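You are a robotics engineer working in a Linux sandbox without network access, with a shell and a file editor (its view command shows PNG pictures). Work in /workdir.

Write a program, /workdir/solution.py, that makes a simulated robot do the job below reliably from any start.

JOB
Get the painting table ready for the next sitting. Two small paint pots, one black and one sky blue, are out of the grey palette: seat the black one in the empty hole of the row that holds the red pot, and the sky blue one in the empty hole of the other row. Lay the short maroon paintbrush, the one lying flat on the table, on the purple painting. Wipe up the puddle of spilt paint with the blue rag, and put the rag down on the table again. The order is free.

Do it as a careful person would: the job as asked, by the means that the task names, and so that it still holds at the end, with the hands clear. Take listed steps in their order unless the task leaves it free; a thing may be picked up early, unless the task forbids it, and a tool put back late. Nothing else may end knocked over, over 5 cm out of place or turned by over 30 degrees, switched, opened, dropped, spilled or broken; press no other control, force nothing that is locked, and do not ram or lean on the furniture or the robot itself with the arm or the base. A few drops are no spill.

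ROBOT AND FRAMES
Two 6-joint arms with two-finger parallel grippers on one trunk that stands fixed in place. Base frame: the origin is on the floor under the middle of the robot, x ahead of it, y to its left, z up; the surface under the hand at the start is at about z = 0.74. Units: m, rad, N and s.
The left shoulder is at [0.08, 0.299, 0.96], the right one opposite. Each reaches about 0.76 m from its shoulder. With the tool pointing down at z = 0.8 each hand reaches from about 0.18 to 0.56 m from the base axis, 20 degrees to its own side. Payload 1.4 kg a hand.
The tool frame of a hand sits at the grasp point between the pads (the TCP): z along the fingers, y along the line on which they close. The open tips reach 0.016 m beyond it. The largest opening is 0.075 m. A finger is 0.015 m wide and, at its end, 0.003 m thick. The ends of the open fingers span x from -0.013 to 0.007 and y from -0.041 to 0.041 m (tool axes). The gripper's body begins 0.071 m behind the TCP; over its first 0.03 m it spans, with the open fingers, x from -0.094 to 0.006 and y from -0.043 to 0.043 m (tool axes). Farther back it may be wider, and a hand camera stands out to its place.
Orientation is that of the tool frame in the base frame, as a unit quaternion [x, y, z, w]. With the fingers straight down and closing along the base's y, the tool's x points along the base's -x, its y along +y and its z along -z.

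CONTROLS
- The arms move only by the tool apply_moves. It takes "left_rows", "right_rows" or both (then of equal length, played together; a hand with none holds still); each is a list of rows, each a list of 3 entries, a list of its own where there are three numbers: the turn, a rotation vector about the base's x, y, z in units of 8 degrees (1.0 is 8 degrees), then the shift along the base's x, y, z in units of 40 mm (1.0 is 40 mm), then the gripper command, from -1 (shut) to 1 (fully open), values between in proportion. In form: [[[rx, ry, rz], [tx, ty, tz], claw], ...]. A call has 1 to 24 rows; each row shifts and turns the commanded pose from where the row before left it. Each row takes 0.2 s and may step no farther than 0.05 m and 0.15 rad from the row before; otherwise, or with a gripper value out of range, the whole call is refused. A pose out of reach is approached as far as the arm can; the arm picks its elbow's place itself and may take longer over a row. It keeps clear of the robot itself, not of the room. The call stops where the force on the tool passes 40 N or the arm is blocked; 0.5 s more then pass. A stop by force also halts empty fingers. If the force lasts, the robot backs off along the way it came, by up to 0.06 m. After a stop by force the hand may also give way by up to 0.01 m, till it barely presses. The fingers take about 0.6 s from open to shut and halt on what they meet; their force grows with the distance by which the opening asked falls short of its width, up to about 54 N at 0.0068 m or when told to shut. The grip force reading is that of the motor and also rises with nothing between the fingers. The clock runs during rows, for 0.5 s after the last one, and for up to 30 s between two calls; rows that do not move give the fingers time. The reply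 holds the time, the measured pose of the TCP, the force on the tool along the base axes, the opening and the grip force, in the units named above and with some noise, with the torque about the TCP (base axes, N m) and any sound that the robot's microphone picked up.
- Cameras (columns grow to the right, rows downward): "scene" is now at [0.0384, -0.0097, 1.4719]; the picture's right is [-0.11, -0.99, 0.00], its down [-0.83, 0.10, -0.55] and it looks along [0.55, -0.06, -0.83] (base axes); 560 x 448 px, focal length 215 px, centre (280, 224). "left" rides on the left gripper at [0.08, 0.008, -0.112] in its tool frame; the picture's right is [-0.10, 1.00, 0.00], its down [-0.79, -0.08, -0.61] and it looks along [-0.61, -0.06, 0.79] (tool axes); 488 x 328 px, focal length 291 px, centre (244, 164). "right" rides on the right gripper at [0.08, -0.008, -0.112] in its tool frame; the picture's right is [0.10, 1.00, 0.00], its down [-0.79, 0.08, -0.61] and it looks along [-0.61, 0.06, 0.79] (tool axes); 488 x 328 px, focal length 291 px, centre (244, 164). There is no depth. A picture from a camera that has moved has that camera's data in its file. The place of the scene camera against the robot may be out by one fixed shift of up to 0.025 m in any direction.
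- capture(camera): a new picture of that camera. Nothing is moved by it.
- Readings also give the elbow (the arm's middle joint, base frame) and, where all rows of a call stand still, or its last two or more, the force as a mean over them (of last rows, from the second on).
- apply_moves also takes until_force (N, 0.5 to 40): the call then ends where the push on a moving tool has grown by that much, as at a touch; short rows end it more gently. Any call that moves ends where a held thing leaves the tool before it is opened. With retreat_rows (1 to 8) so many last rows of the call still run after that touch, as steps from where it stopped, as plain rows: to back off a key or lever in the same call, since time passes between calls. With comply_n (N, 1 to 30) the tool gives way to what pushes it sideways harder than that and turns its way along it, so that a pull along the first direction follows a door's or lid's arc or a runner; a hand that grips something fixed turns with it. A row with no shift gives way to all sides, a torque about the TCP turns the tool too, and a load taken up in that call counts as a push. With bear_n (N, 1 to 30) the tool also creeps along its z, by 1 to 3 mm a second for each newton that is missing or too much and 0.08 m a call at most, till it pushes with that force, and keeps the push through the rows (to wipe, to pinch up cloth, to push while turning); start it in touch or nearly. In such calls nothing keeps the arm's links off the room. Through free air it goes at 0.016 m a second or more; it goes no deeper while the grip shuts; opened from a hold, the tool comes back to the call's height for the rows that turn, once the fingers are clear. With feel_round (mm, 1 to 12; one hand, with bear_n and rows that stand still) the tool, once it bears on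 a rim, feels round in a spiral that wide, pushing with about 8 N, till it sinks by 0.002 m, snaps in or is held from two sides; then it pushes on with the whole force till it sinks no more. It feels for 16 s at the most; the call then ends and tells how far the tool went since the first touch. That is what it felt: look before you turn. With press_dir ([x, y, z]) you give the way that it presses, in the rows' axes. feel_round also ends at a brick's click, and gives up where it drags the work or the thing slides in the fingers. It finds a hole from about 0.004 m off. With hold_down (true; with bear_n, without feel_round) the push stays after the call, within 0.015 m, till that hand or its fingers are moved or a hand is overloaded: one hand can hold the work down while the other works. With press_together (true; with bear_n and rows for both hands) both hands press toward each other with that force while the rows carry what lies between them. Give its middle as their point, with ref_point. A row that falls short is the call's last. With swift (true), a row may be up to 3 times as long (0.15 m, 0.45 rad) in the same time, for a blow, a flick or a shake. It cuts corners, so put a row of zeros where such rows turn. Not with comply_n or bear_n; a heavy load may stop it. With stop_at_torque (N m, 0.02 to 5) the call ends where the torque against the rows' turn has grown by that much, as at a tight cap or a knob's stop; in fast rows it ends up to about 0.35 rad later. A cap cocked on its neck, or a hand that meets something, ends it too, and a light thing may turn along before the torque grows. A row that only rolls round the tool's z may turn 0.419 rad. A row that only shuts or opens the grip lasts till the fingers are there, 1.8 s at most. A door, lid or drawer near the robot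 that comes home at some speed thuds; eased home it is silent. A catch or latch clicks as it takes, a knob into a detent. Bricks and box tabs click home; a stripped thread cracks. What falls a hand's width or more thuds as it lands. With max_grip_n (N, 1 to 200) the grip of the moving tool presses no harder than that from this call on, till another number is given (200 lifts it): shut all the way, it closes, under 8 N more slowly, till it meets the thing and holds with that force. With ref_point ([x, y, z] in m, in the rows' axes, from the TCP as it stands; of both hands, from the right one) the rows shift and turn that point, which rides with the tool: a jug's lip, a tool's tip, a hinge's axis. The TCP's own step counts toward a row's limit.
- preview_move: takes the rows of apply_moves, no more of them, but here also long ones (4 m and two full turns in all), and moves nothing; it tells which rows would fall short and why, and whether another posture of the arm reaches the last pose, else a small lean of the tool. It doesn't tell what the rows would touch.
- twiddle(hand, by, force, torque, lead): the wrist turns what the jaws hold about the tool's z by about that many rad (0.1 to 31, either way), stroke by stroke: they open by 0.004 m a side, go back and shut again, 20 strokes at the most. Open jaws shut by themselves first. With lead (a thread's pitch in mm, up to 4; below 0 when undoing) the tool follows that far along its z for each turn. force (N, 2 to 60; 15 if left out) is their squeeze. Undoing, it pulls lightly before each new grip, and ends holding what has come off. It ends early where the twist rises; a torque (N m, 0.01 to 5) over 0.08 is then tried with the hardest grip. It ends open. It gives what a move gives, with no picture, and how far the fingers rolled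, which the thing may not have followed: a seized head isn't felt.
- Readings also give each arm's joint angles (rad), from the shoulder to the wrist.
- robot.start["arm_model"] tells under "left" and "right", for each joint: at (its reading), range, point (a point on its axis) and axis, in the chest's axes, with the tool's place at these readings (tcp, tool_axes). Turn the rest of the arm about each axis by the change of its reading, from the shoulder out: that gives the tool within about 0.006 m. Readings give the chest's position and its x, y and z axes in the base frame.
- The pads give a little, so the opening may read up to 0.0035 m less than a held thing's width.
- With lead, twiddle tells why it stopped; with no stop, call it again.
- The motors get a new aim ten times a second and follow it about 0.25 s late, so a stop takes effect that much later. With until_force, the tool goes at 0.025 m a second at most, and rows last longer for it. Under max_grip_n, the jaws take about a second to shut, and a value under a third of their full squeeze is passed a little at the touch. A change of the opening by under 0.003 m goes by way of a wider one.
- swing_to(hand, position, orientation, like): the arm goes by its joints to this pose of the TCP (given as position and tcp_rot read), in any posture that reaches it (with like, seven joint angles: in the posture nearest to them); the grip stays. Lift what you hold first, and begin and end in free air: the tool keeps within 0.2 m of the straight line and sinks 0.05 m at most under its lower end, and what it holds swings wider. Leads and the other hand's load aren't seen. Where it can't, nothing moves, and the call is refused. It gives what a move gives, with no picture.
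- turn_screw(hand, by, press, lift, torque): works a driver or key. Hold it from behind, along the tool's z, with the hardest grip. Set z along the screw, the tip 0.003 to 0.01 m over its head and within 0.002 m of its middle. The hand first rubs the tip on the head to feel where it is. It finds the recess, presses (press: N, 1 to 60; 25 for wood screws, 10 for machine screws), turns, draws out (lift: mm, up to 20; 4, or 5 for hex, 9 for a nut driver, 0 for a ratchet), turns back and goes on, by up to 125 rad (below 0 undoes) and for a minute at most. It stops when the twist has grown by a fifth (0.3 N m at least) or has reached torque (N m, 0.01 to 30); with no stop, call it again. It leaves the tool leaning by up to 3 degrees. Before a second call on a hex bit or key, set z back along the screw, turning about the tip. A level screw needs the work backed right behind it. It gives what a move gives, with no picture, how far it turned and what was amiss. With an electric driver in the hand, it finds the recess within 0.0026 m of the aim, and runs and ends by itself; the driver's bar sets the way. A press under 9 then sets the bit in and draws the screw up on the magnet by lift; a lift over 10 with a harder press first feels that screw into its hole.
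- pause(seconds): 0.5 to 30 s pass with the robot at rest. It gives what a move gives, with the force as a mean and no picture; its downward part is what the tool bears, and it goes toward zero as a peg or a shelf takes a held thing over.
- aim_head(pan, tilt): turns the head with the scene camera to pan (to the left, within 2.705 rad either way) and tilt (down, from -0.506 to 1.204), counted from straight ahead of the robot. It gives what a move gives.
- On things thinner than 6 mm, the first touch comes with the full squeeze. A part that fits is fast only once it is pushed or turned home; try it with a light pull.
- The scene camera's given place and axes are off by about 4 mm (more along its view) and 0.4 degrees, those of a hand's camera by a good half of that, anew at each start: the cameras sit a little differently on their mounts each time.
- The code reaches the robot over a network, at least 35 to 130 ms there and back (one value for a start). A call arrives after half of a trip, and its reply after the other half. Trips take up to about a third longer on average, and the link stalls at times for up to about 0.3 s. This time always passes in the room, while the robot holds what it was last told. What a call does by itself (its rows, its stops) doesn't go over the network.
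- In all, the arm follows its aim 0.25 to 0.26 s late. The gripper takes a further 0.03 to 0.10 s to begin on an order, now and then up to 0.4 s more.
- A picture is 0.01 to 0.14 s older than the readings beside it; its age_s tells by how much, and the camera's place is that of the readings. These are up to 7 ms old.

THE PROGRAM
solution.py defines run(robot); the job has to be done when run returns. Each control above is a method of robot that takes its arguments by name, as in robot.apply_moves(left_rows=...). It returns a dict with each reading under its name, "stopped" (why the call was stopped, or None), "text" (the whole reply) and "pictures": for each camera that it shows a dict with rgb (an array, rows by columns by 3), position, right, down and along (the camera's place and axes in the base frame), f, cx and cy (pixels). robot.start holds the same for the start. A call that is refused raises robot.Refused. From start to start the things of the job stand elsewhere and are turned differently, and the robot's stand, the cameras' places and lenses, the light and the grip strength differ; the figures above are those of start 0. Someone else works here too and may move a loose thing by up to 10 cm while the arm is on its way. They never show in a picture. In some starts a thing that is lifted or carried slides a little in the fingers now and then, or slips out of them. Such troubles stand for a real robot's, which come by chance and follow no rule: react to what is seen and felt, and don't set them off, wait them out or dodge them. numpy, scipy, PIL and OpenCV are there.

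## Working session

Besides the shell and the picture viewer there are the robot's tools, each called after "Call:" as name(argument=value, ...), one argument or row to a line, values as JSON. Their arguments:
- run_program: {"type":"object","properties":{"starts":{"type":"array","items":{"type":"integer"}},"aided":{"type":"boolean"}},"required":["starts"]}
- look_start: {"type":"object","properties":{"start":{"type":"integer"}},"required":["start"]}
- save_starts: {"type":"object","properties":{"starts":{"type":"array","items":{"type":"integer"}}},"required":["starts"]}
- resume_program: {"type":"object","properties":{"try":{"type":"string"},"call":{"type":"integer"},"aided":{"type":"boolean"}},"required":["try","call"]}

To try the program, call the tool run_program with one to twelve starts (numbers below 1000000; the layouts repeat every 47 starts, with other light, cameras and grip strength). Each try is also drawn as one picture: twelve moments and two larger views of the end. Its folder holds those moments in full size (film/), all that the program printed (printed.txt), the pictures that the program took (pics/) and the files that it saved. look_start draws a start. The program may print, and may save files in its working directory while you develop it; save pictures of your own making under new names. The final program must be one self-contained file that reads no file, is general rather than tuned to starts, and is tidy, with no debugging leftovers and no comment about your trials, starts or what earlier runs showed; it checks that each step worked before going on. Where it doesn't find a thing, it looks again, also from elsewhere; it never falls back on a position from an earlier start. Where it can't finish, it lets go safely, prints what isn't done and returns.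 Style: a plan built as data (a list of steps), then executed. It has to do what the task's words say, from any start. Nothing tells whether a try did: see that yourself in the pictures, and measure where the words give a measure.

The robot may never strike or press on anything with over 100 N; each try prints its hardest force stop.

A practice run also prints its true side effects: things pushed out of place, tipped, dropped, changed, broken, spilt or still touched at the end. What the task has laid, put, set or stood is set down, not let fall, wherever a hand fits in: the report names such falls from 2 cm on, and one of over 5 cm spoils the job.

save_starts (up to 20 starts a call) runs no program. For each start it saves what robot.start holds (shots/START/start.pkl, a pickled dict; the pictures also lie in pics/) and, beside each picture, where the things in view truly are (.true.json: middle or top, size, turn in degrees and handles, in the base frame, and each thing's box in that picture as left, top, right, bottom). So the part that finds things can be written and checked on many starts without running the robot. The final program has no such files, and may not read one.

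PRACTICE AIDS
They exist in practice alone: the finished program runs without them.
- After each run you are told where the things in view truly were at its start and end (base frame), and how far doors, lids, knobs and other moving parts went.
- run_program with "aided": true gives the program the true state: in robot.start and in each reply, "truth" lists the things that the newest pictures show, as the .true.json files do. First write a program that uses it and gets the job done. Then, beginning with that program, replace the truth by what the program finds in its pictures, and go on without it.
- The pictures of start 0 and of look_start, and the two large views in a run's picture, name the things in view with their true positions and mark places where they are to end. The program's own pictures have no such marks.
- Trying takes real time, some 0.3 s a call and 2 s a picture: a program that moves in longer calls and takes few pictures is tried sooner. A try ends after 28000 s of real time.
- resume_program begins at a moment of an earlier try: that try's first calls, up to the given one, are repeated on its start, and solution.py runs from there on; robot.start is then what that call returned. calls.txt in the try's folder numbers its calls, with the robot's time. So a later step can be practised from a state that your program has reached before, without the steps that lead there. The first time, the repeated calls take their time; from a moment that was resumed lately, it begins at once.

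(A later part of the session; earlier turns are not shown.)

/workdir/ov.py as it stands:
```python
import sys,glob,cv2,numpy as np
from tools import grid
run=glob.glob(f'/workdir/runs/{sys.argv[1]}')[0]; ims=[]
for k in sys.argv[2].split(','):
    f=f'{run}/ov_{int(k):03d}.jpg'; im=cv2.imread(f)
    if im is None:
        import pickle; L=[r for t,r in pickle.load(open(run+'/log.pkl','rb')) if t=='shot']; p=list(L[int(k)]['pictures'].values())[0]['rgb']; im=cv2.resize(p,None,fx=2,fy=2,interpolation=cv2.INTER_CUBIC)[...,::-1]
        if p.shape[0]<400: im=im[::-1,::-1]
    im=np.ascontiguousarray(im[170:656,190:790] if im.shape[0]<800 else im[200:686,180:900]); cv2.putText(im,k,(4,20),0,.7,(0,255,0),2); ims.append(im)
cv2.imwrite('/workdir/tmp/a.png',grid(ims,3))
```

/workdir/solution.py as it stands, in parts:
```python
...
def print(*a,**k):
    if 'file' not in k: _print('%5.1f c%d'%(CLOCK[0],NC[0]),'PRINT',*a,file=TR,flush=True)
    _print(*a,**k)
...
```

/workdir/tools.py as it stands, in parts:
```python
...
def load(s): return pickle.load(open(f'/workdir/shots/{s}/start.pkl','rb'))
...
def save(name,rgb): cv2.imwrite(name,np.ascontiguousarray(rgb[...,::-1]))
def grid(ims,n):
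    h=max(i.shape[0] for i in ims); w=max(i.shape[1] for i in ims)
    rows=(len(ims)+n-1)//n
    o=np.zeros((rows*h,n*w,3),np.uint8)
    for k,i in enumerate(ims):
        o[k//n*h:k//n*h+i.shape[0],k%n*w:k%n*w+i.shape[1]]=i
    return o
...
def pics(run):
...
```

View /workdir/tmp/a.png

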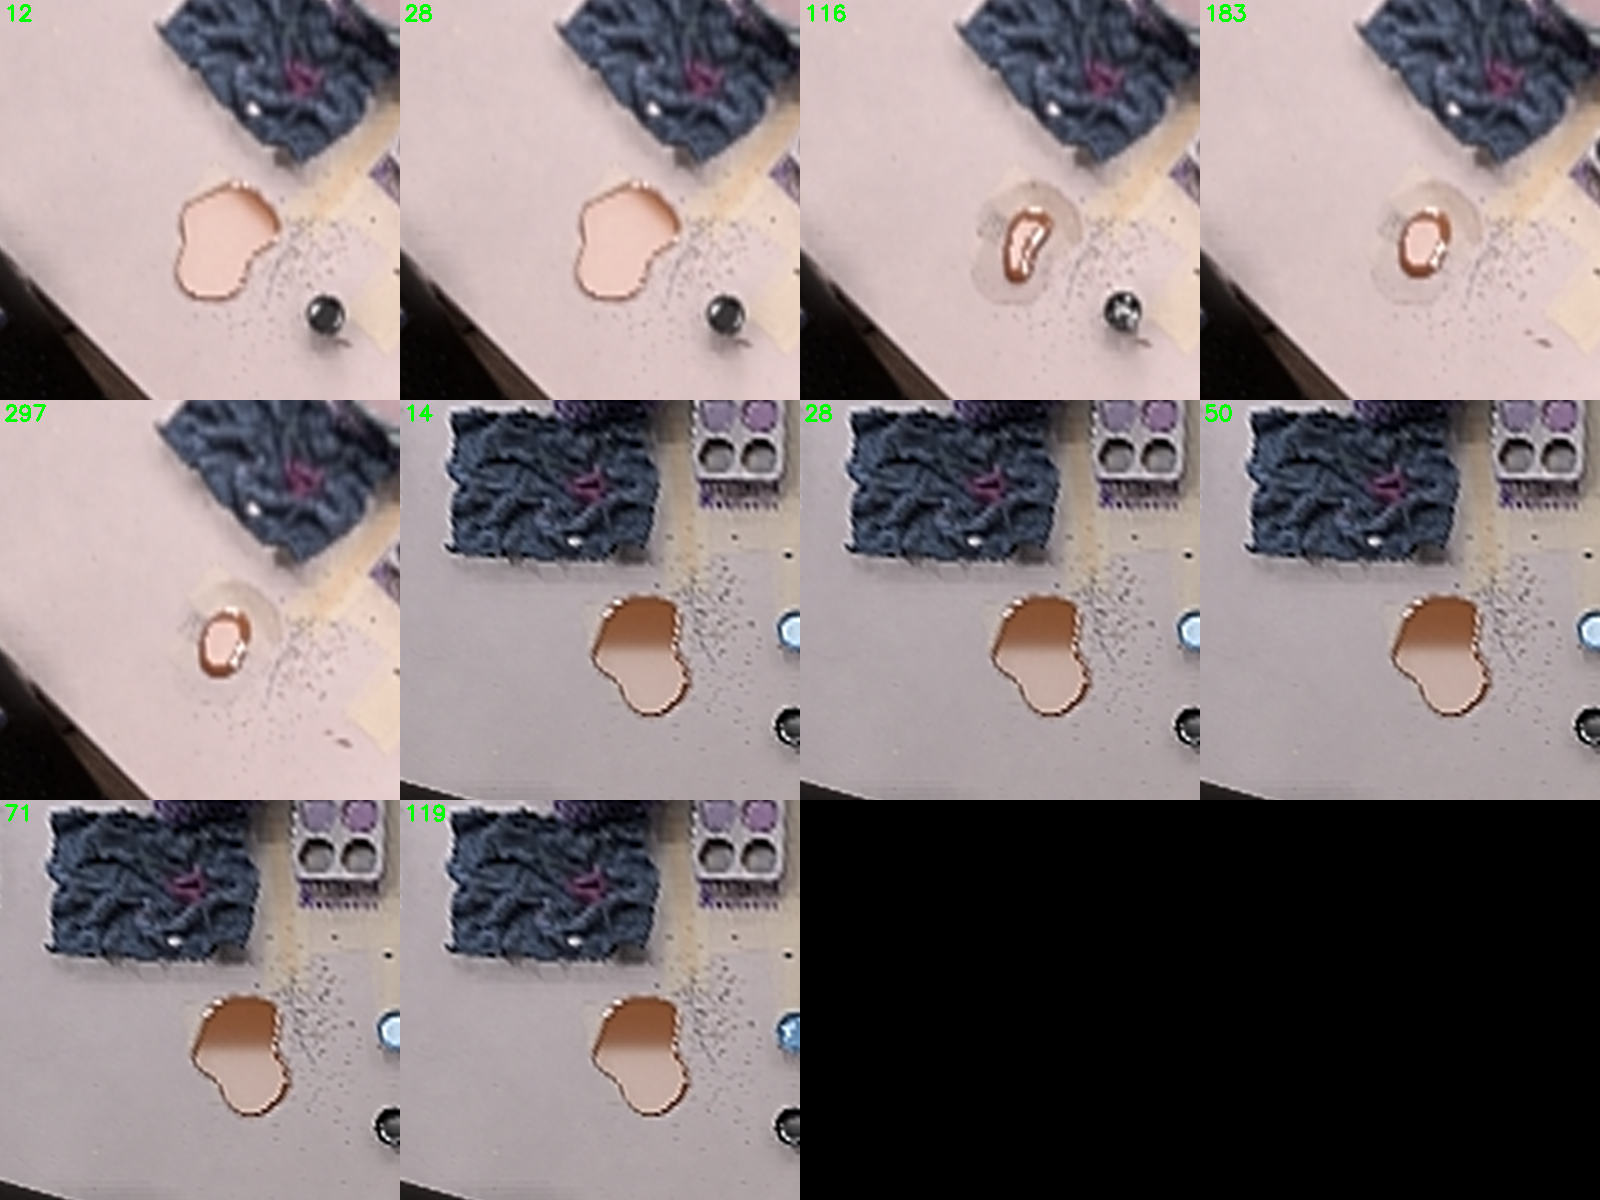

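```bash
cd /workdir && sed -n 120,260p runs/011_start4/trace.txt | grep -v camoff | cut -c1-130 | head -70; python ov.py '011_start4' 39,42,45,47,48,51,52,55,59; cat tplan.py
```

```text
174.2 c159  p38 palette [-2.1 1.4 -0.1][4.3 -1.8 -5.6] 0.85 322 242
174.2 c159  p38 pot [638.0 -52.9 758.7][-2.9 -0.8] 96 90 0.95
183.2 c164 plan [357.0 61.0 755.0] [604.0 -82.8 763.5] ('right', 'h0.88 t0.56 l0.00', 'h-0.02 t0.56 l0.00')
196.9 c168  p40 pot [354.8 67.6 759.9][-0.1 -2.4] 96 94 1.29
198.1 c170  p41 pot [352.6 67.0 760.3][0.2 -2.7] 96 94 1.30
199.2 c171 settle [347.3 60.5 784.9] err [0.7 0.5 -0.1] lag [-2.2 -1.6 2.3]
199.2 c172  p42 pot [352.8 66.4 760.0][0.2 -2.8] 96 95 1.30
200.4 c173 settle [350.7 63.7 767.3] err [-0.2 0.9 1.5] lag [-2.3 -0.7 3.8]
200.4 c174  p43 pot [352.7 65.6 759.6][1.0 -3.2] 96 94 1.29
203.2 c175 grip 0 -> 0.0373 16.0 [351.5 66.2 769.1]
204.4 c177  p44 pot [352.0 63.6 788.6][2.3 -2.9] 55 40 0.00
204.4 c177    held [3.2 -0.5 10.3] [-28.9 -3.5 -49.4] tcp [350.0 61.9 799.1]
209.4 c179  p45 pot [563.8 -79.0 795.0][3.2 -1.5] 54 28 0.00
209.4 c179    held [1.9 0.5 9.9] [-33.5 -1.2 -46.5] tcp [560.1 -79.5 804.4]
209.4 c179  p45 palette [-2.2 0.6 1.9][-8.5 1.9 -3.5] 0.88 155 116
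212.8 c181 settle [609.8 -84.7 796.9] err [1.0 -0.7 2.0] lag [1.1 1.2 7.8]
212.8 c182  p46 pot [613.1 -85.5 789.4][-2.5 -2.2] 56 49 0.00
212.8 c182    held [3.2 -0.1 9.3] [-28.8 -2.2 -49.5] tcp [610.8 -85.4 798.9]
212.8 c182  p46 palette [-1.8 1.5 1.9][-2.7 -2.1 -3.0] 0.88 231 179
217.7 c186 settle [604.4 -80.5 787.6] err [-0.7 -0.4 -2.7] lag [-0.6 0.5 0.3]
217.7 c187  p47 pot [606.1 -79.8 772.4][4.4 -3.4] 57 45 0.00
217.7 c187    held [4.6 1.1 11.8] [-33.9 -3.3 -46.1] tcp [603.7 -80.9 784.9]
217.7 c187  p47 palette [-2.3 0.7 1.6][-5.0 -3.2 -5.5] 0.84 166 117
223.6 c191 settle [608.1 -80.6 792.9] err [-0.4 -0.7 -0.2] lag [-0.7 -0.4 2.5]
223.6 c192  p48 pot [610.6 -78.8 780.1][10.6 0.2] 57 30 0.00
223.6 c192    held [4.3 2.6 12.2] [-38.9 0.5 -42.1] tcp [607.7 -81.3 792.7]
223.6 c192  p48 palette [-1.9 1.7 1.8][-2.4 -2.7 -3.7] 0.86 219 149
226.0 c194 settle [607.2 -81.7 785.1] err [-0.9 -0.5 -4.4] lag [-0.1 1.5 2.9]
231.4 c199 touch [607.2 -81.7 780.1] err [0.5 0.5 -3.4] lag [1.2 3.4 13.9]
231.4 c200  p49 pot [611.1 -78.3 765.1][4.9 -0.5] 58 43 0.00
231.4 c200    held [3.5 2.9 11.6] [-34.9 -0.0 -45.5] tcp [607.7 -81.2 776.7]
231.4 c200  p49 palette [-2.1 1.5 -0.7][-3.7 9.0 -1.4] 0.83 189 107
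234.4 c203 settle [606.2 -93.8 797.2] err [1.9 0.0 4.6] lag [-3.8 1.8 -9.6]
234.4 c204  p50 pot [611.1 -93.1 791.4][-1.0 1.7] 55 41 0.00
234.4 c204    held [2.8 0.9 10.5] [-28.8 1.1 -49.5] tcp [608.1 -93.8 801.8]
234.4 c204  p50 palette [-1.7 1.7 1.3][-2.0 -0.1 -4.4] 0.89 211 162
238.2 c208 settle [603.5 -82.4 789.9] err [-2.3 -0.5 -4.9] lag [-2.3 -0.3 -4.0]
238.2 c209  p51 pot [603.2 -82.9 775.1][-1.1 -1.9] 56 38 0.00
238.2 c209    held [3.4 0.1 9.5] [-29.0 -2.0 -49.4] tcp [601.2 -82.9 785.0]
238.2 c209  p51 palette [-2.0 1.7 0.9][0.2 -2.8 -3.9] 0.85 175 113
241.8 c213 settle [602.3 -79.7 788.9] err [0.7 0.2 1.6] lag [-0.3 -0.1 1.8]
241.8 c214  p52 pot [604.8 -76.1 779.0][4.8 0.5] 59 47 0.00
241.8 c214    held [4.5 3.4 10.7] [-34.1 0.5 -46.0] tcp [603.0 -79.5 790.5]
241.8 c214  p52 palette [-1.9 1.7 1.0][-0.3 -3.3 -3.8] 0.86 209 139
243.9 c216 settle [604.6 -82.0 790.3] err [-0.1 -0.0 -0.3] lag [-1.0 0.7 1.4]
243.9 c217  p53 pot [606.5 -78.2 778.5][4.5 0.6] 61 51 0.00
243.9 c217    held [4.4 3.9 10.8] [-34.0 0.7 -46.1] tcp [604.5 -82.0 790.0]
243.9 c217  p53 palette [-2.1 1.9 1.2][-1.1 -0.8 -3.7] 0.86 209 139
245.9 c219 settle [605.2 -84.8 784.3] err [1.3 0.1 1.9] lag [0.3 2.8 5.1]
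250.6 c225 touch [605.2 -84.8 779.3] err [1.4 1.2 -1.3] lag [0.3 3.6 14.9]
250.6 c226  p54 pot [608.6 -80.2 766.3][4.1 0.5] 62 45 0.00
250.6 c226    held [4.7 3.4 10.9] [-34.3 0.9 -45.9] tcp [606.6 -83.6 778.0]
250.6 c226  p54 palette [-2.7 1.1 0.2][-3.9 4.2 -4.1] 0.84 179 115
253.8 c229 settle [607.5 -89.1 799.9] err [-2.8 -1.4 -6.7] lag [-3.4 1.8 -7.5]
253.8 c230  p55 pot [606.3 -87.7 781.0][9.9 -1.0] 57 36 0.00
253.8 c230    held [4.9 2.9 11.2] [-37.6 -1.3 -43.2] tcp [604.7 -90.5 793.2]
253.8 c230  p55 palette [-1.9 1.9 0.8][-1.1 1.2 -4.4] 0.87 200 131
256.6 c233 settle [607.1 -86.2 791.4] err [-0.1 -0.1 -0.1] lag [-0.6 0.9 2.2]
256.6 c234  p56 pot [609.5 -84.2 780.0][6.5 -2.1] 57 41 0.00
256.6 c234    held [3.9 2.2 10.9] [-35.7 -2.0 -44.7] tcp [607.0 -86.3 791.3]
256.6 c234  p56 palette [-2.0 1.8 0.3][0.5 -1.2 -3.9] 0.86 215 156
260.2 c238 settle [603.5 -83.4 790.2] err [0.8 1.2 1.2] lag [-1.1 0.7 -1.8]
260.2 c239  p57 pot [606.8 -77.3 779.8][12.0 -2.9] 64 41 0.00
260.2 c239    held [4.1 4.9 11.2] [-39.7 -2.7 -41.2] tcp [604.3 -82.2 791.4]
260.2 c239  p57 palette [-3.8 1.5 -2.8][9.3 5.7 -8.5] 0.86 217 108
263.7 c243 settle [595.8 -92.5 795.1] err [1.2 0.5 2.8] lag [-3.8 2.2 -5.1]
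263.7 c244  p58 pot [599.8 -90.2 786.5][6.9 -2.2] 56 39 0.00
263.7 c244    held [3.6 1.9 11.1] [-35.6 -2.4 -44.9] tcp [597.0 -92.0 797.9]
263.7 c244  p58 palette [-3.8 1.5 -2.6][8.4 8.7 -9.1] 0.87 205 102
265.8 c246 settle [595.3 -92.1 789.5] err [-2.5 -2.0 -5.2] lag [-3.7 0.7 -5.8]
for f in 'a_geom b_view c_find d_hide d_track e_move f_plan'.split(): exec(open(f'src/{f}.py').read())
from tools import *
import time,sys,types
def eul(R): h,l,t=Rotation.from_matrix(R@about('y',-math.pi)).as_euler('ZXY'); return h,-t,l
for st in range(47):
    s=load(st); t=truth(st); rob=types.SimpleNamespace(start=s); arms=[Arm(rob,k,s) for k in ('left','right')]; t0=time.time()
    T=about('z',np.radians(t['painting table']['yaw']-180)); pal=Palette(at_height(np.array(t['painting table']['top'])+T@[.077,.023,0],0),np.radians(t['painting table']['yaw']-181))
    out=f"{st:2d} {t['painting table']['yaw']:4.0f}"
    for n,cell in (('black',1),('sky blue',0)):
        if n+' paint pot' not in t: out+=' | ?'; continue
        rim=at_height(t[n+' paint pot']['centre'],POT_HEIGHT); goal=pal.cell(cell,.024)
        nb=np.concatenate([pal.cell(i)+POT_RIM*circle(24) for i in range(4) if i!=cell])
        pl=plan_pot_move(arms,rim,np.zeros((0,3)),goal,nb)
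        if pl is None: out+=' | NONE'; continue
        a,p,q=pl; pos=goal-q@RIM_IN_HAND
        out+=' | %s t%.2f sk%5.2f room%3.0f el%.2f'%(a.side[0],eul(q)[1],wrapped(eul(q)[0]-heading_of(goal-a.chain.base)),1e3*finger_room(pos,q,.038,nb),a.chain.joints(pos,q)[2])
    if 'short maroon paintbrush' in t and 'painted canvas panel' in t:
        b=t['short maroon paintbrush']; c=t['painted canvas panel']; br=Bar(np.array(b['centre']),np.radians(b['yaw']),(.2,.009)); pa=Bar(np.array(c['centre']),np.radians(c['yaw']+90),PAINTING_SIZE)
        g=plan_brush_move(arms,br,np.zeros((0,3)),pa)
        if g is None: out+=' | brush NONE %s %s'%(b['centre'],b['yaw'])
        else:
            cost,pos,R=plan_laying(g,pa); h,tl,l=eul(R); mid=pos+R@BRUSH_IN_HAND+g.ahead*towards(h)
            out+=' | br %s t%.2f l%.2f a%.2f -> l%.2f marg %3.0f'%(g.arm.side[0],g.tilt,g.lean,g.ahead,l,1e3*pa.margin(Bar(mid,h,(.2,0)).ends()).min())
    print(out,'%.0fs'%(time.time()-t0))[ WARN:0@0.033] global loadsave.cpp:275 findDecoder imread_('/workdir/runs/011_start4/ov_039.jpg'): can't open/read file: check file path/integrity
```

View /workdir/tmp/a.png

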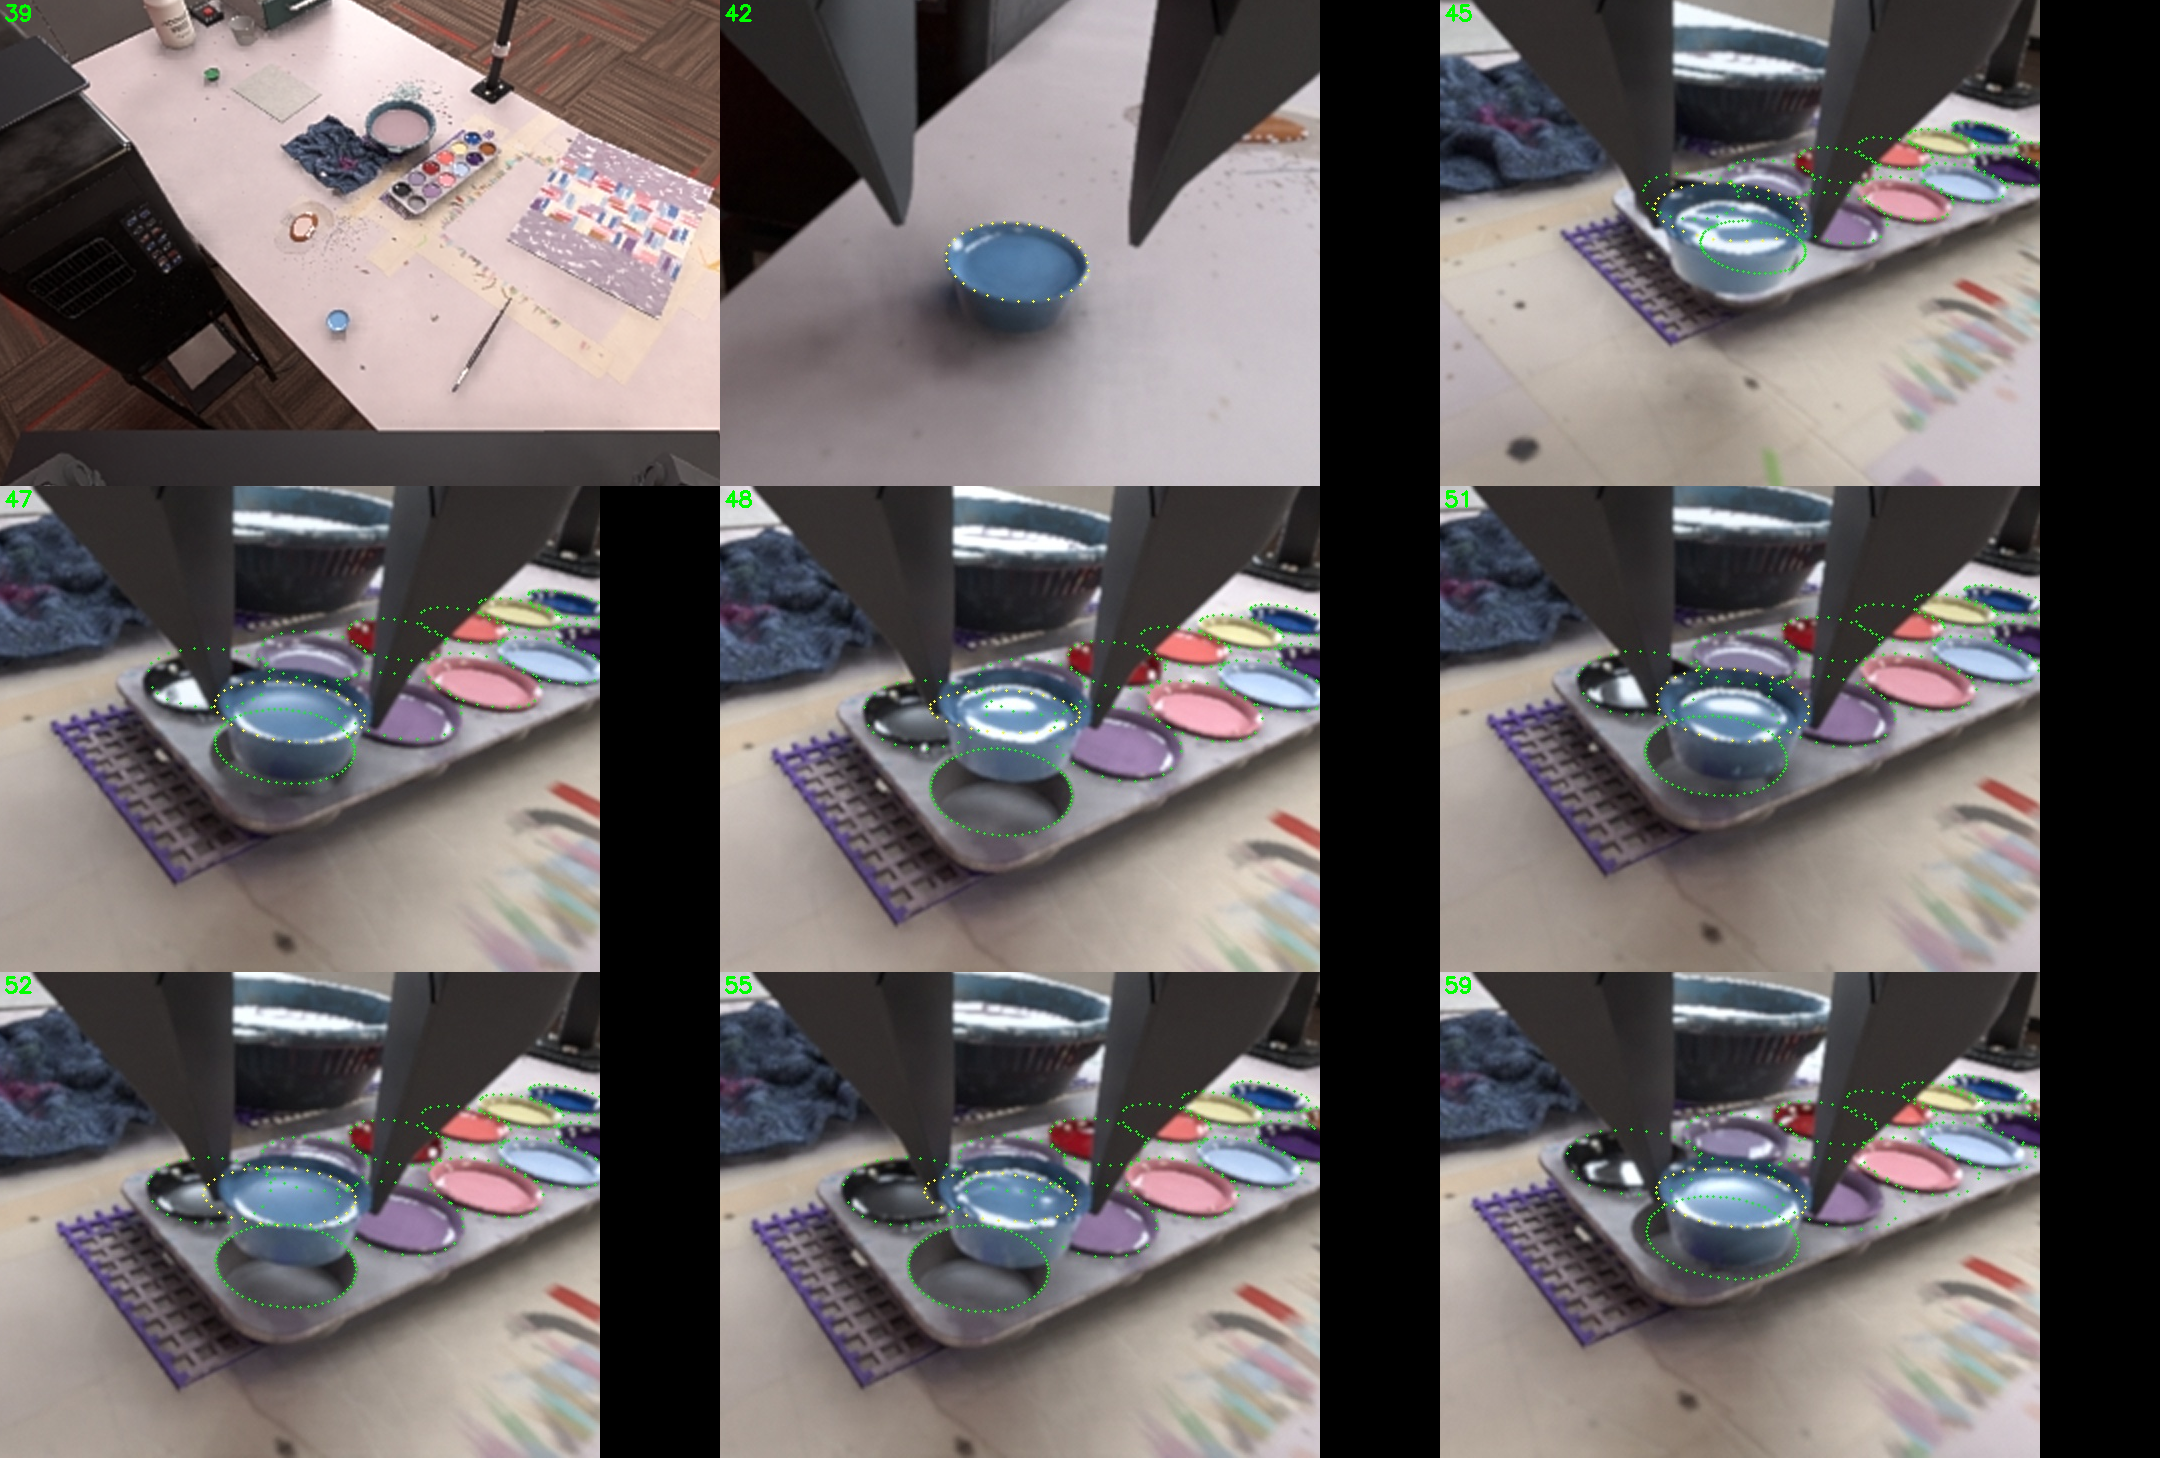

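```bash
cd /workdir && python - <<'E'
import json
for s in (0,4):
    j=json.load(open(f'shots/{s}/pics/000_scene.true.json'))
    print({k:v for k,v in j.items() if k!='things'})
    for t in j['things']: print({k:v for k,v in t.items() if k!='box'})
E
ls runs/006_start0 runs/006_start4 runs/008_start0 | head -60; tail -60 runs/006_start0/solution.py
```

```text
{'time_s': 0.0}
{'name': 'black paint pot', 'centre': [0.273, 0.282, 0.748], 'size': [0.038, 0.038, 0.015], 'yaw': -115.0, 'tilt': 0, 'foot_top_z': [0.74, 0.755]}
{'name': 'near right palette socket', 'top': [0.541, 0.361, 0.743], 'size': [0.037, 0.037], 'yaw': 180.0}
{'name': 'sky blue paint pot', 'centre': [0.369, 0.281, 0.748], 'size': [0.038, 0.038, 0.015], 'yaw': 10.0, 'tilt': 0, 'foot_top_z': [0.74, 0.755]}
{'name': 'far right palette socket', 'top': [0.54, 0.319, 0.743], 'size': [0.037, 0.037], 'yaw': 180.0}
{'name': 'short maroon paintbrush', 'centre': [0.325, 0.19, 0.744], 'size': [0.2, 0.009, 0.009], 'yaw': 154.0, 'tilt': 1, 'foot_top_z': [0.738, 0.751]}
{'name': 'painted canvas panel', 'centre': [0.656, 0.0, 0.742], 'size': [0.283, 0.349, 0.004], 'yaw': 21.0, 'tilt': 0, 'foot_top_z': [0.74, 0.744]}
{'name': 'paint rag', 'centre': [0.517, 0.529, 0.749], 'corners': [[0.451, 0.433, 0.754], [0.589, 0.434, 0.75], [0.586, 0.622, 0.743], [0.45, 0.63, 0.748]], 'top_z': 0.761}
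{'name': 'painting table', 'top': [0.569, 0.315, 0.74], 'size': [0.722, 1.79], 'yaw': 180.0}
{'name': 'mauve paint pot', 'centre': [0.582, 0.318, 0.751], 'size': [0.038, 0.038, 0.015], 'yaw': 5.0, 'tilt': 0, 'foot_top_z': [0.743, 0.759]}
{'name': 'grey paint pot', 'centre': [0.583, 0.36, 0.751], 'size': [0.038, 0.038, 0.015], 'yaw': -32.0, 'tilt': 0, 'foot_top_z': [0.743, 0.759]}
{'name': 'pink paint pot', 'centre': [0.624, 0.317, 0.751], 'size': [0.038, 0.038, 0.015], 'yaw': -32.0, 'tilt': 0, 'foot_top_z': [0.743, 0.759]}
{'name': 'red paint pot', 'centre': [0.625, 0.359, 0.751], 'size': [0.038, 0.038, 0.015], 'yaw': -69.0, 'tilt': 0, 'foot_top_z': [0.743, 0.759]}
{'name': 'paint palette', 'centre': [0.646, 0.338, 0.748], 'size': [0.256, 0.089, 0.014], 'yaw': 179.0, 'tilt': 0, 'foot_top_z': [0.742, 0.755]}
{'time_s': 0.0}
{'name': 'black paint pot', 'centre': [0.477, 0.032, 0.748], 'size': [0.038, 0.038, 0.015], 'yaw': -145.0, 'tilt': 0, 'foot_top_z': [0.74, 0.755]}
{'name': 'near right palette socket', 'top': [0.638, -0.056, 0.743], 'size': [0.037, 0.037], 'yaw': 135.0}
{'name': 'sky blue paint pot', 'centre': [0.357, 0.057, 0.748], 'size': [0.038, 0.038, 0.015], 'yaw': 53.0, 'tilt': 0, 'foot_top_z': [0.74, 0.755]}
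{'name': 'far right palette socket', 'top': [0.608, -0.085, 0.743], 'size': [0.037, 0.037], 'yaw': 135.0}
{'name': 'short maroon paintbrush', 'centre': [0.322, -0.181, 0.744], 'size': [0.2, 0.009, 0.009], 'yaw': 145.0, 'tilt': 1, 'foot_top_z': [0.738, 0.751]}
{'name': 'painted canvas panel', 'centre': [0.585, -0.465, 0.742], 'size': [0.283, 0.349, 0.004], 'yaw': 55.0, 'tilt': 0, 'foot_top_z': [0.74, 0.744]}
{'name': 'paint rag', 'centre': [0.74, 0.08, 0.749], 'corners': [[0.625, 0.058, 0.754], [0.724, -0.039, 0.75], [0.854, 0.096, 0.743], [0.763, 0.198, 0.748]], 'top_z': 0.761}
{'name': 'painting table', 'top': [0.625, -0.109, 0.74], 'size': [0.722, 1.79], 'yaw': 135.0}
{'name': 'tablet', 'centre': [0.571, 0.541, 1.034], 'size': [0.236, 0.168, 0.009], 'yaw': 137.0, 'tilt': 0, 'foot_top_z': [1.03, 1.039]}
{'name': 'mauve paint pot', 'centre': [0.637, -0.116, 0.751], 'size': [0.038, 0.038, 0.015], 'yaw': -40.0, 'tilt': 0, 'foot_top_z': [0.743, 0.759]}
{'name': 'pink paint pot', 'centre': [0.666, -0.146, 0.751], 'size': [0.038, 0.038, 0.015], 'yaw': -77.0, 'tilt': 0, 'foot_top_z': [0.743, 0.759]}
{'name': 'grey paint pot', 'centre': [0.667, -0.087, 0.751], 'size': [0.038, 0.038, 0.015], 'yaw': -77.0, 'tilt': 0, 'foot_top_z': [0.743, 0.759]}
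{'name': 'ice blue paint pot', 'centre': [0.695, -0.176, 0.751], 'size': [0.038, 0.038, 0.015], 'yaw': 71.0, 'tilt': 0, 'foot_top_z': [0.743, 0.759]}
{'name': 'paint palette', 'centre': [0.695, -0.147, 0.748], 'size': [0.256, 0.089, 0.014], 'yaw': 134.0, 'tilt': 0, 'foot_top_z': [0.742, 0.755]}
{'name': 'red paint pot', 'centre': [0.696, -0.117, 0.751], 'size': [0.038, 0.038, 0.015], 'yaw': -114.0, 'tilt': 0, 'foot_top_z': [0.743, 0.759]}
{'name': 'coral paint pot', 'centre': [0.725, -0.147, 0.751], 'size': [0.038, 0.038, 0.015], 'yaw': -40.0, 'tilt': 0, 'foot_top_z': [0.743, 0.759]}
runs/006_start0:
calls.txt
film
film.png
log.pkl
pics
printed.txt
solution.py

runs/006_start4:
calls.txt
film
film.png
log.pkl
pics
printed.txt
solution.py

runs/008_start0:
calls.txt
film
film.png
fine.txt
log.pkl
pics
printed.txt
solution.py
        a,b,g=Rot.from_matrix(M).as_euler('YXZ'); a%=2*np.pi
        r=np.hypot(c[0],c[1])-s.off-s.neck*np.sin(a); z=c[2]-s.neck*np.cos(a)
        k=(r*r+z*z-s.upper**2-s.fore**2)/(2*s.upper*s.fore)
        if abs(k)>1: return None
        e=np.arccos(k); sh=np.arctan2(r,z)-np.arctan2(s.fore*np.sin(e),s.upper+s.fore*k)
        return np.array([h,sh,e,a-sh-e,b,g])
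class JArm(Arm):
    def __init__(s,robot,side):
        s.ch=Chain(robot.start['arm_model'][side],np.array(robot.start['chest position'])); Arm.__init__(s,robot,side)
    def path(s,poses,claw=None,tag='',quiet=False,**kw):
        if claw is not None: s.claw=claw
        rows=[]
        for p,R in poses:
            rows.append([list(Rot.from_matrix(R@s.cR.T).as_rotvec()/math.radians(8)),list((p-s.cp)/.04),s.claw]); s.cp,s.cR=p,R
        for i in range(0,len(rows),24):
            r=s.robot.apply_moves(**{s.side+'_rows':rows[i:i+24]},**kw); s.read(r)
            if r['stopped']: break
        qc=s.ch.ik(s.cp,s.cR); qm=s.ch.ik(s.p,s.R)
        LOG.append(('move',dict(side=s.side,tag=tag,qc=qc,qm=qm,cp=s.cp,cR=s.cR,p=s.p,R=s.R,f=s.f,j=r[s.side+'_joint angles'])))
        if not quiet: print(tag,s.side,s.cp.round(3),'err',((s.p-s.cp)*1000).round(1),'dq',None if qm is None or qc is None else ((qm-qc)*1000).round(0),'f',s.f,'w',s.w,r['stopped'])
        return r
    def goq(s,q,**kw):
        q0=s.ch.ik(s.cp,s.cR); n=1
        while True:
            ps=[s.ch.fk(q0+(q-q0)*k/n) for k in range(n+1)]
            if all(np.linalg.norm(a[0]-b[0])<.04 and Rot.from_matrix(a[1]@b[1].T).magnitude()<.13 for a,b in zip(ps,ps[1:])): break
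            n+=1
        return s.path(ps[1:],**kw)
    def goj(s,p,R,**kw):
        q=s.ch.ik(np.array(p,float),R)
        if q is None: print('unreachable',p); return
        return s.goq(q,**kw)
    def radial(s,p,tilt,dh=0,roll=0):
        d=np.array(p)-s.ch.base; return tool_axes(np.arctan2(d[1],d[0])+dh,tilt,roll)
def run(robot):
    L=JArm(robot,'left'); Rr=JArm(robot,'right')
    rag=np.array(thing(robot.start,'paint rag')['centre']); a=np.radians(thing(robot.start,'painting table')['yaw']-180)
    T=rz(a); pud=rag+T@[-.175,-.10,0]; pud[2]=.74
    q=L.ch.ik(L.cp,L.cR); q[0]=-.1; q[5]=0; L.goq(q)
    p=[0.2,-.2,.99]; Rr.goj(p,Rr.radial(p,0),tag='park')
    d=pud-[0,0,1.47]; robot.aim_head(pan=np.arctan2(d[1],d[0]),tilt=.9)
    far=abs(wrap(a))>.3
    g=rag+T@([-.045,-.06,0] if far else [-.02,-.03,0]); g[2]=.755; t=.75 if far else .3
    R=L.radial(g,t)
    L.goj(g+[0,0,.07],R,claw=.4); snap(robot,'left','above')
    L.go(g+[0,0,.01],step=.02); 
    L.go(g+[0,0,-.015],step=.01,hold=2,tag='press'); snap(robot,'left','pressed')
    L.go(claw=-1,hold=3,tag='shut'); print(L.r['left_finger_force']); snap(robot,'left','shut')
    L.go(g+[0,0,.04],step=.02); snap(robot,'left','lifted');snap(robot,'scene','lifted')
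    t=.4 if far else .1
    R=L.radial(pud,t)
    L.goj(pud+[0,0,.05],R); snap(robot,'left','over');snap(robot,'scene','over')
    L.go(pud+[0,0,.005],step=.01,hold=2,tag='press')
    L.go(pud+T@[-.06,0,.005],step=.015,tag='wipe'); print(L.r['text'][-200:])
    L.go(pud+T@[-.06,0,.05],step=.02)
    L.go(pud+T@[-.06,-.0,.22],step=.03); snap(robot,'left','up');snap(robot,'scene','up')
    p=pud+T@[.0,.15 if not far else -.0,.22]; 
    if far: p=pud+T@[.12,.0,.22]; R=L.radial(p,.8)
    L.goj(p,R); snap(robot,'left','up');snap(robot,'scene','up')
    pickle.dump(LOG,open('log.pkl','wb'))
```

```bash
cd /workdir && cat runs/006_start4/printed.txt | cut -c1-200; cat runs/006_start0/printed.txt | cut -c1-200; python - <<'E'
from tools import *
ims=[]
for run in ('runs/006_start0','runs/006_start4'):
  for k,(t,c,p,r) in enumerate(pics(run)):
    im=p['rgb'][::-1,::-1].copy() if c!='scene' else cv2.resize(p['rgb'][140:304,158:402],None,fx=2,fy=2,interpolation=cv2.INTER_CUBIC)
    cv2.putText(im,f'{k} {t}',(4,322),0,.5,(0,255,0),1)
    if k in (0,2,3,4,5,6,7,8,10): ims.append(im)
save('tmp/a.png',grid(ims,4)[:,:])
E
```

```text
 left [0.314 0.276 1.032] err [-0.1 -2.6 -0.6] dq [-8. -2.  4. -4.  3. -4.] f [-5.2  1.  -3.5] w 0.0751 None
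park right [ 0.2  -0.2   0.99] err [ 0.9 -0.4  0.2] dq [-8. -3.  0. -3. -3.  1.] f [ 0.7 -1.1  0.7] w 0.075 None
 left [0.666 0.069 0.825] err [1.4 2.2 6.8] dq [  4.  -3. -21.  22.  -2.  -1.] f [-13.4   6.3   0.4] w 0.0531 None
 left cmd [0.6658 0.0694 0.765 ] err [ 2.8  0.6 10.6] rot [-0.3 -0.4  0.2] f [-9.1  3.4  1.1] w 0.0531 None [] 9.6
press left cmd [0.6658 0.0694 0.74  ] err [ 8.  -2.1 17.9] rot [-0.6 -1.9  0.2] f [-3.8  0.5  3.3] w 0.0522 None [] 11.2
shut left cmd [0.6658 0.0694 0.74  ] err [10.  -2.9 17.5] rot [-0.9 -2.4  0.2] f [-0.7  0.3  2.7] w 0.0065 None [] 17.5
25.1
 left cmd [0.6658 0.0694 0.795 ] err [ -3.8   2.3 -15.6] rot [0.6 1.2 0.2] f [ 0.2 -0.6 -2.9] w 0.0064 None [] 18.7
 left [0.546 0.133 0.79 ] err [ 1.1 -1.6 -6.1] dq [ -3.  22. -16.   1.  -1.   0.] f [10.8 -3.1 -1.9] w 0.0063 None
press left cmd [0.5455 0.133  0.745 ] err [ 6.6 -3.8 14.6] rot [-0.4 -1.5 -0.2] f [-2.1  0.8  4.3] w 0.0063 None [] 22.5
wipe left cmd [0.5031 0.1755 0.745 ] err [ 20.4 -11.3  13.6] rot [-1.6 -4.1 -0.3] f [ 6.9 -2.2  2.1] w 0.0064 None [] 23.9
]
left joints allow a turn about the tool's z of: [2.094, -2.094]
chest position: [-0.0001, -0.0, 0.9599]
chest axes: [[1.0, 0.0, 0.0], [0.0, 1.0, 0.0], [0.0, 0.0, 1.0]]
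head pan, tilt: [0.241, 0.899]
 left cmd [0.5031 0.1755 0.79  ] err [-3.8 -2.4 -8.8] rot [-0.   1.1 -0.2] f [ 4.4 -1.7 -3.6] w 0.006 None [] 25.1
 left cmd [0.5031 0.1755 0.96  ] err [-1.6 -1.2 -8.6] rot [-0.   1.3 -0.2] f [-2.6  1.2 -3.1] w 0.006 None [] 26.9
 left [0.63  0.048 0.96 ] err [-4.3  3.3  1.5] dq [  3. -24.  34.  -0.   1.  -3.] f [-12.6   6.1  -3.6] w 0.006 None
 left [0.269 0.28  0.97 ] err [-0.2  1.   0.1] dq [ 5. -1.  1.  0. -0. -5.] f [-1.3  1.  -0.5] w 0.0753 None
park right [ 0.2  -0.2   0.99] err [1.6 1.5 2.6] dq [  2.  13. -20.  12.   3.   7.] f [2.9 3.4 2.5] w 0.0751 None
 left [0.497 0.499 0.825] err [-2.8 -1.8  3. ] dq [ -2. -14.  12.   5.  -3.   4.] f [-2.7 -1.4 -0.3] w 0.0531 None
 left cmd [0.497 0.499 0.765] err [3.2 1.5 8.8] rot [ 0.4 -0.5 -0.4] f [ 1.4 -0.6  1.8] w 0.0531 None [] 8.4
press left cmd [0.497 0.499 0.74 ] err [ 5.9  3.2 18.5] rot [ 0.8 -1.2 -0.4] f [-3.4 -1.8  6.7] w 0.0531 None [] 10.0
shut left cmd [0.497 0.499 0.74 ] err [ 8.9  5.6 17.8] rot [ 1.5 -2.1 -0.2] f [ 0.3 -0.5  6.5] w 0.0042 None [] 12.8
53.8
 left cmd [0.497 0.499 0.795] err [-4.  -1.5 -9.4] rot [-0.   1.  -0.2] f [ 0.3  0.  -2.1] w 0.0041 None [] 14.0
 left [0.342 0.429 0.79 ] err [-0.9  0.1 -1.7] dq [ 1. 10. -6.  6.  2.  7.] f [ 5.7  0.7 -2.6] w 0.0041 None
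press left cmd [0.342 0.429 0.745] err [ 1.2  1.4 12.8] rot [ 0.4 -0.5 -0.4] f [ 0.1 -0.7  9.2] w 0.0041 None [] 17.7
wipe left cmd [0.282 0.429 0.745] err [37.9  9.7 12.1] rot [ 1.4 -7.6 -0.4] f [ 5.4 -0.7  8.6] w 0.0041 None [] 19.1
 joints allow a turn about the tool's z of: [2.094, -2.269]
chest position: [0.0, -0.0003, 0.9601]
chest axes: [[1.0, 0.0, 0.0], [0.0, 1.0, 0.0002], [0.0, -0.0002, 1.0]]
head pan, tilt: [0.895, 0.901]
 left cmd [0.282 0.429 0.79 ] err [-3.5 -2.2 -3.7] rot [-0.6  0.4 -0.4] f [ 1.3 -0.7 -4.2] w 0.0041 None [] 20.2
 left cmd [0.282 0.429 0.96 ] err [ 1.2  0.5 -4. ] rot [-0.5  0.5 -0.4] f [ 0.7  0.  -3. ] w 0.0041 None [] 22.0
 left [0.342 0.579 0.96 ] err [ 1.2 -1.2 -0.4] dq [ -6.  -9.  15. -13.  -4.  -0.] f [-5.3 -6.  -3.9] w 0.0041 None
```

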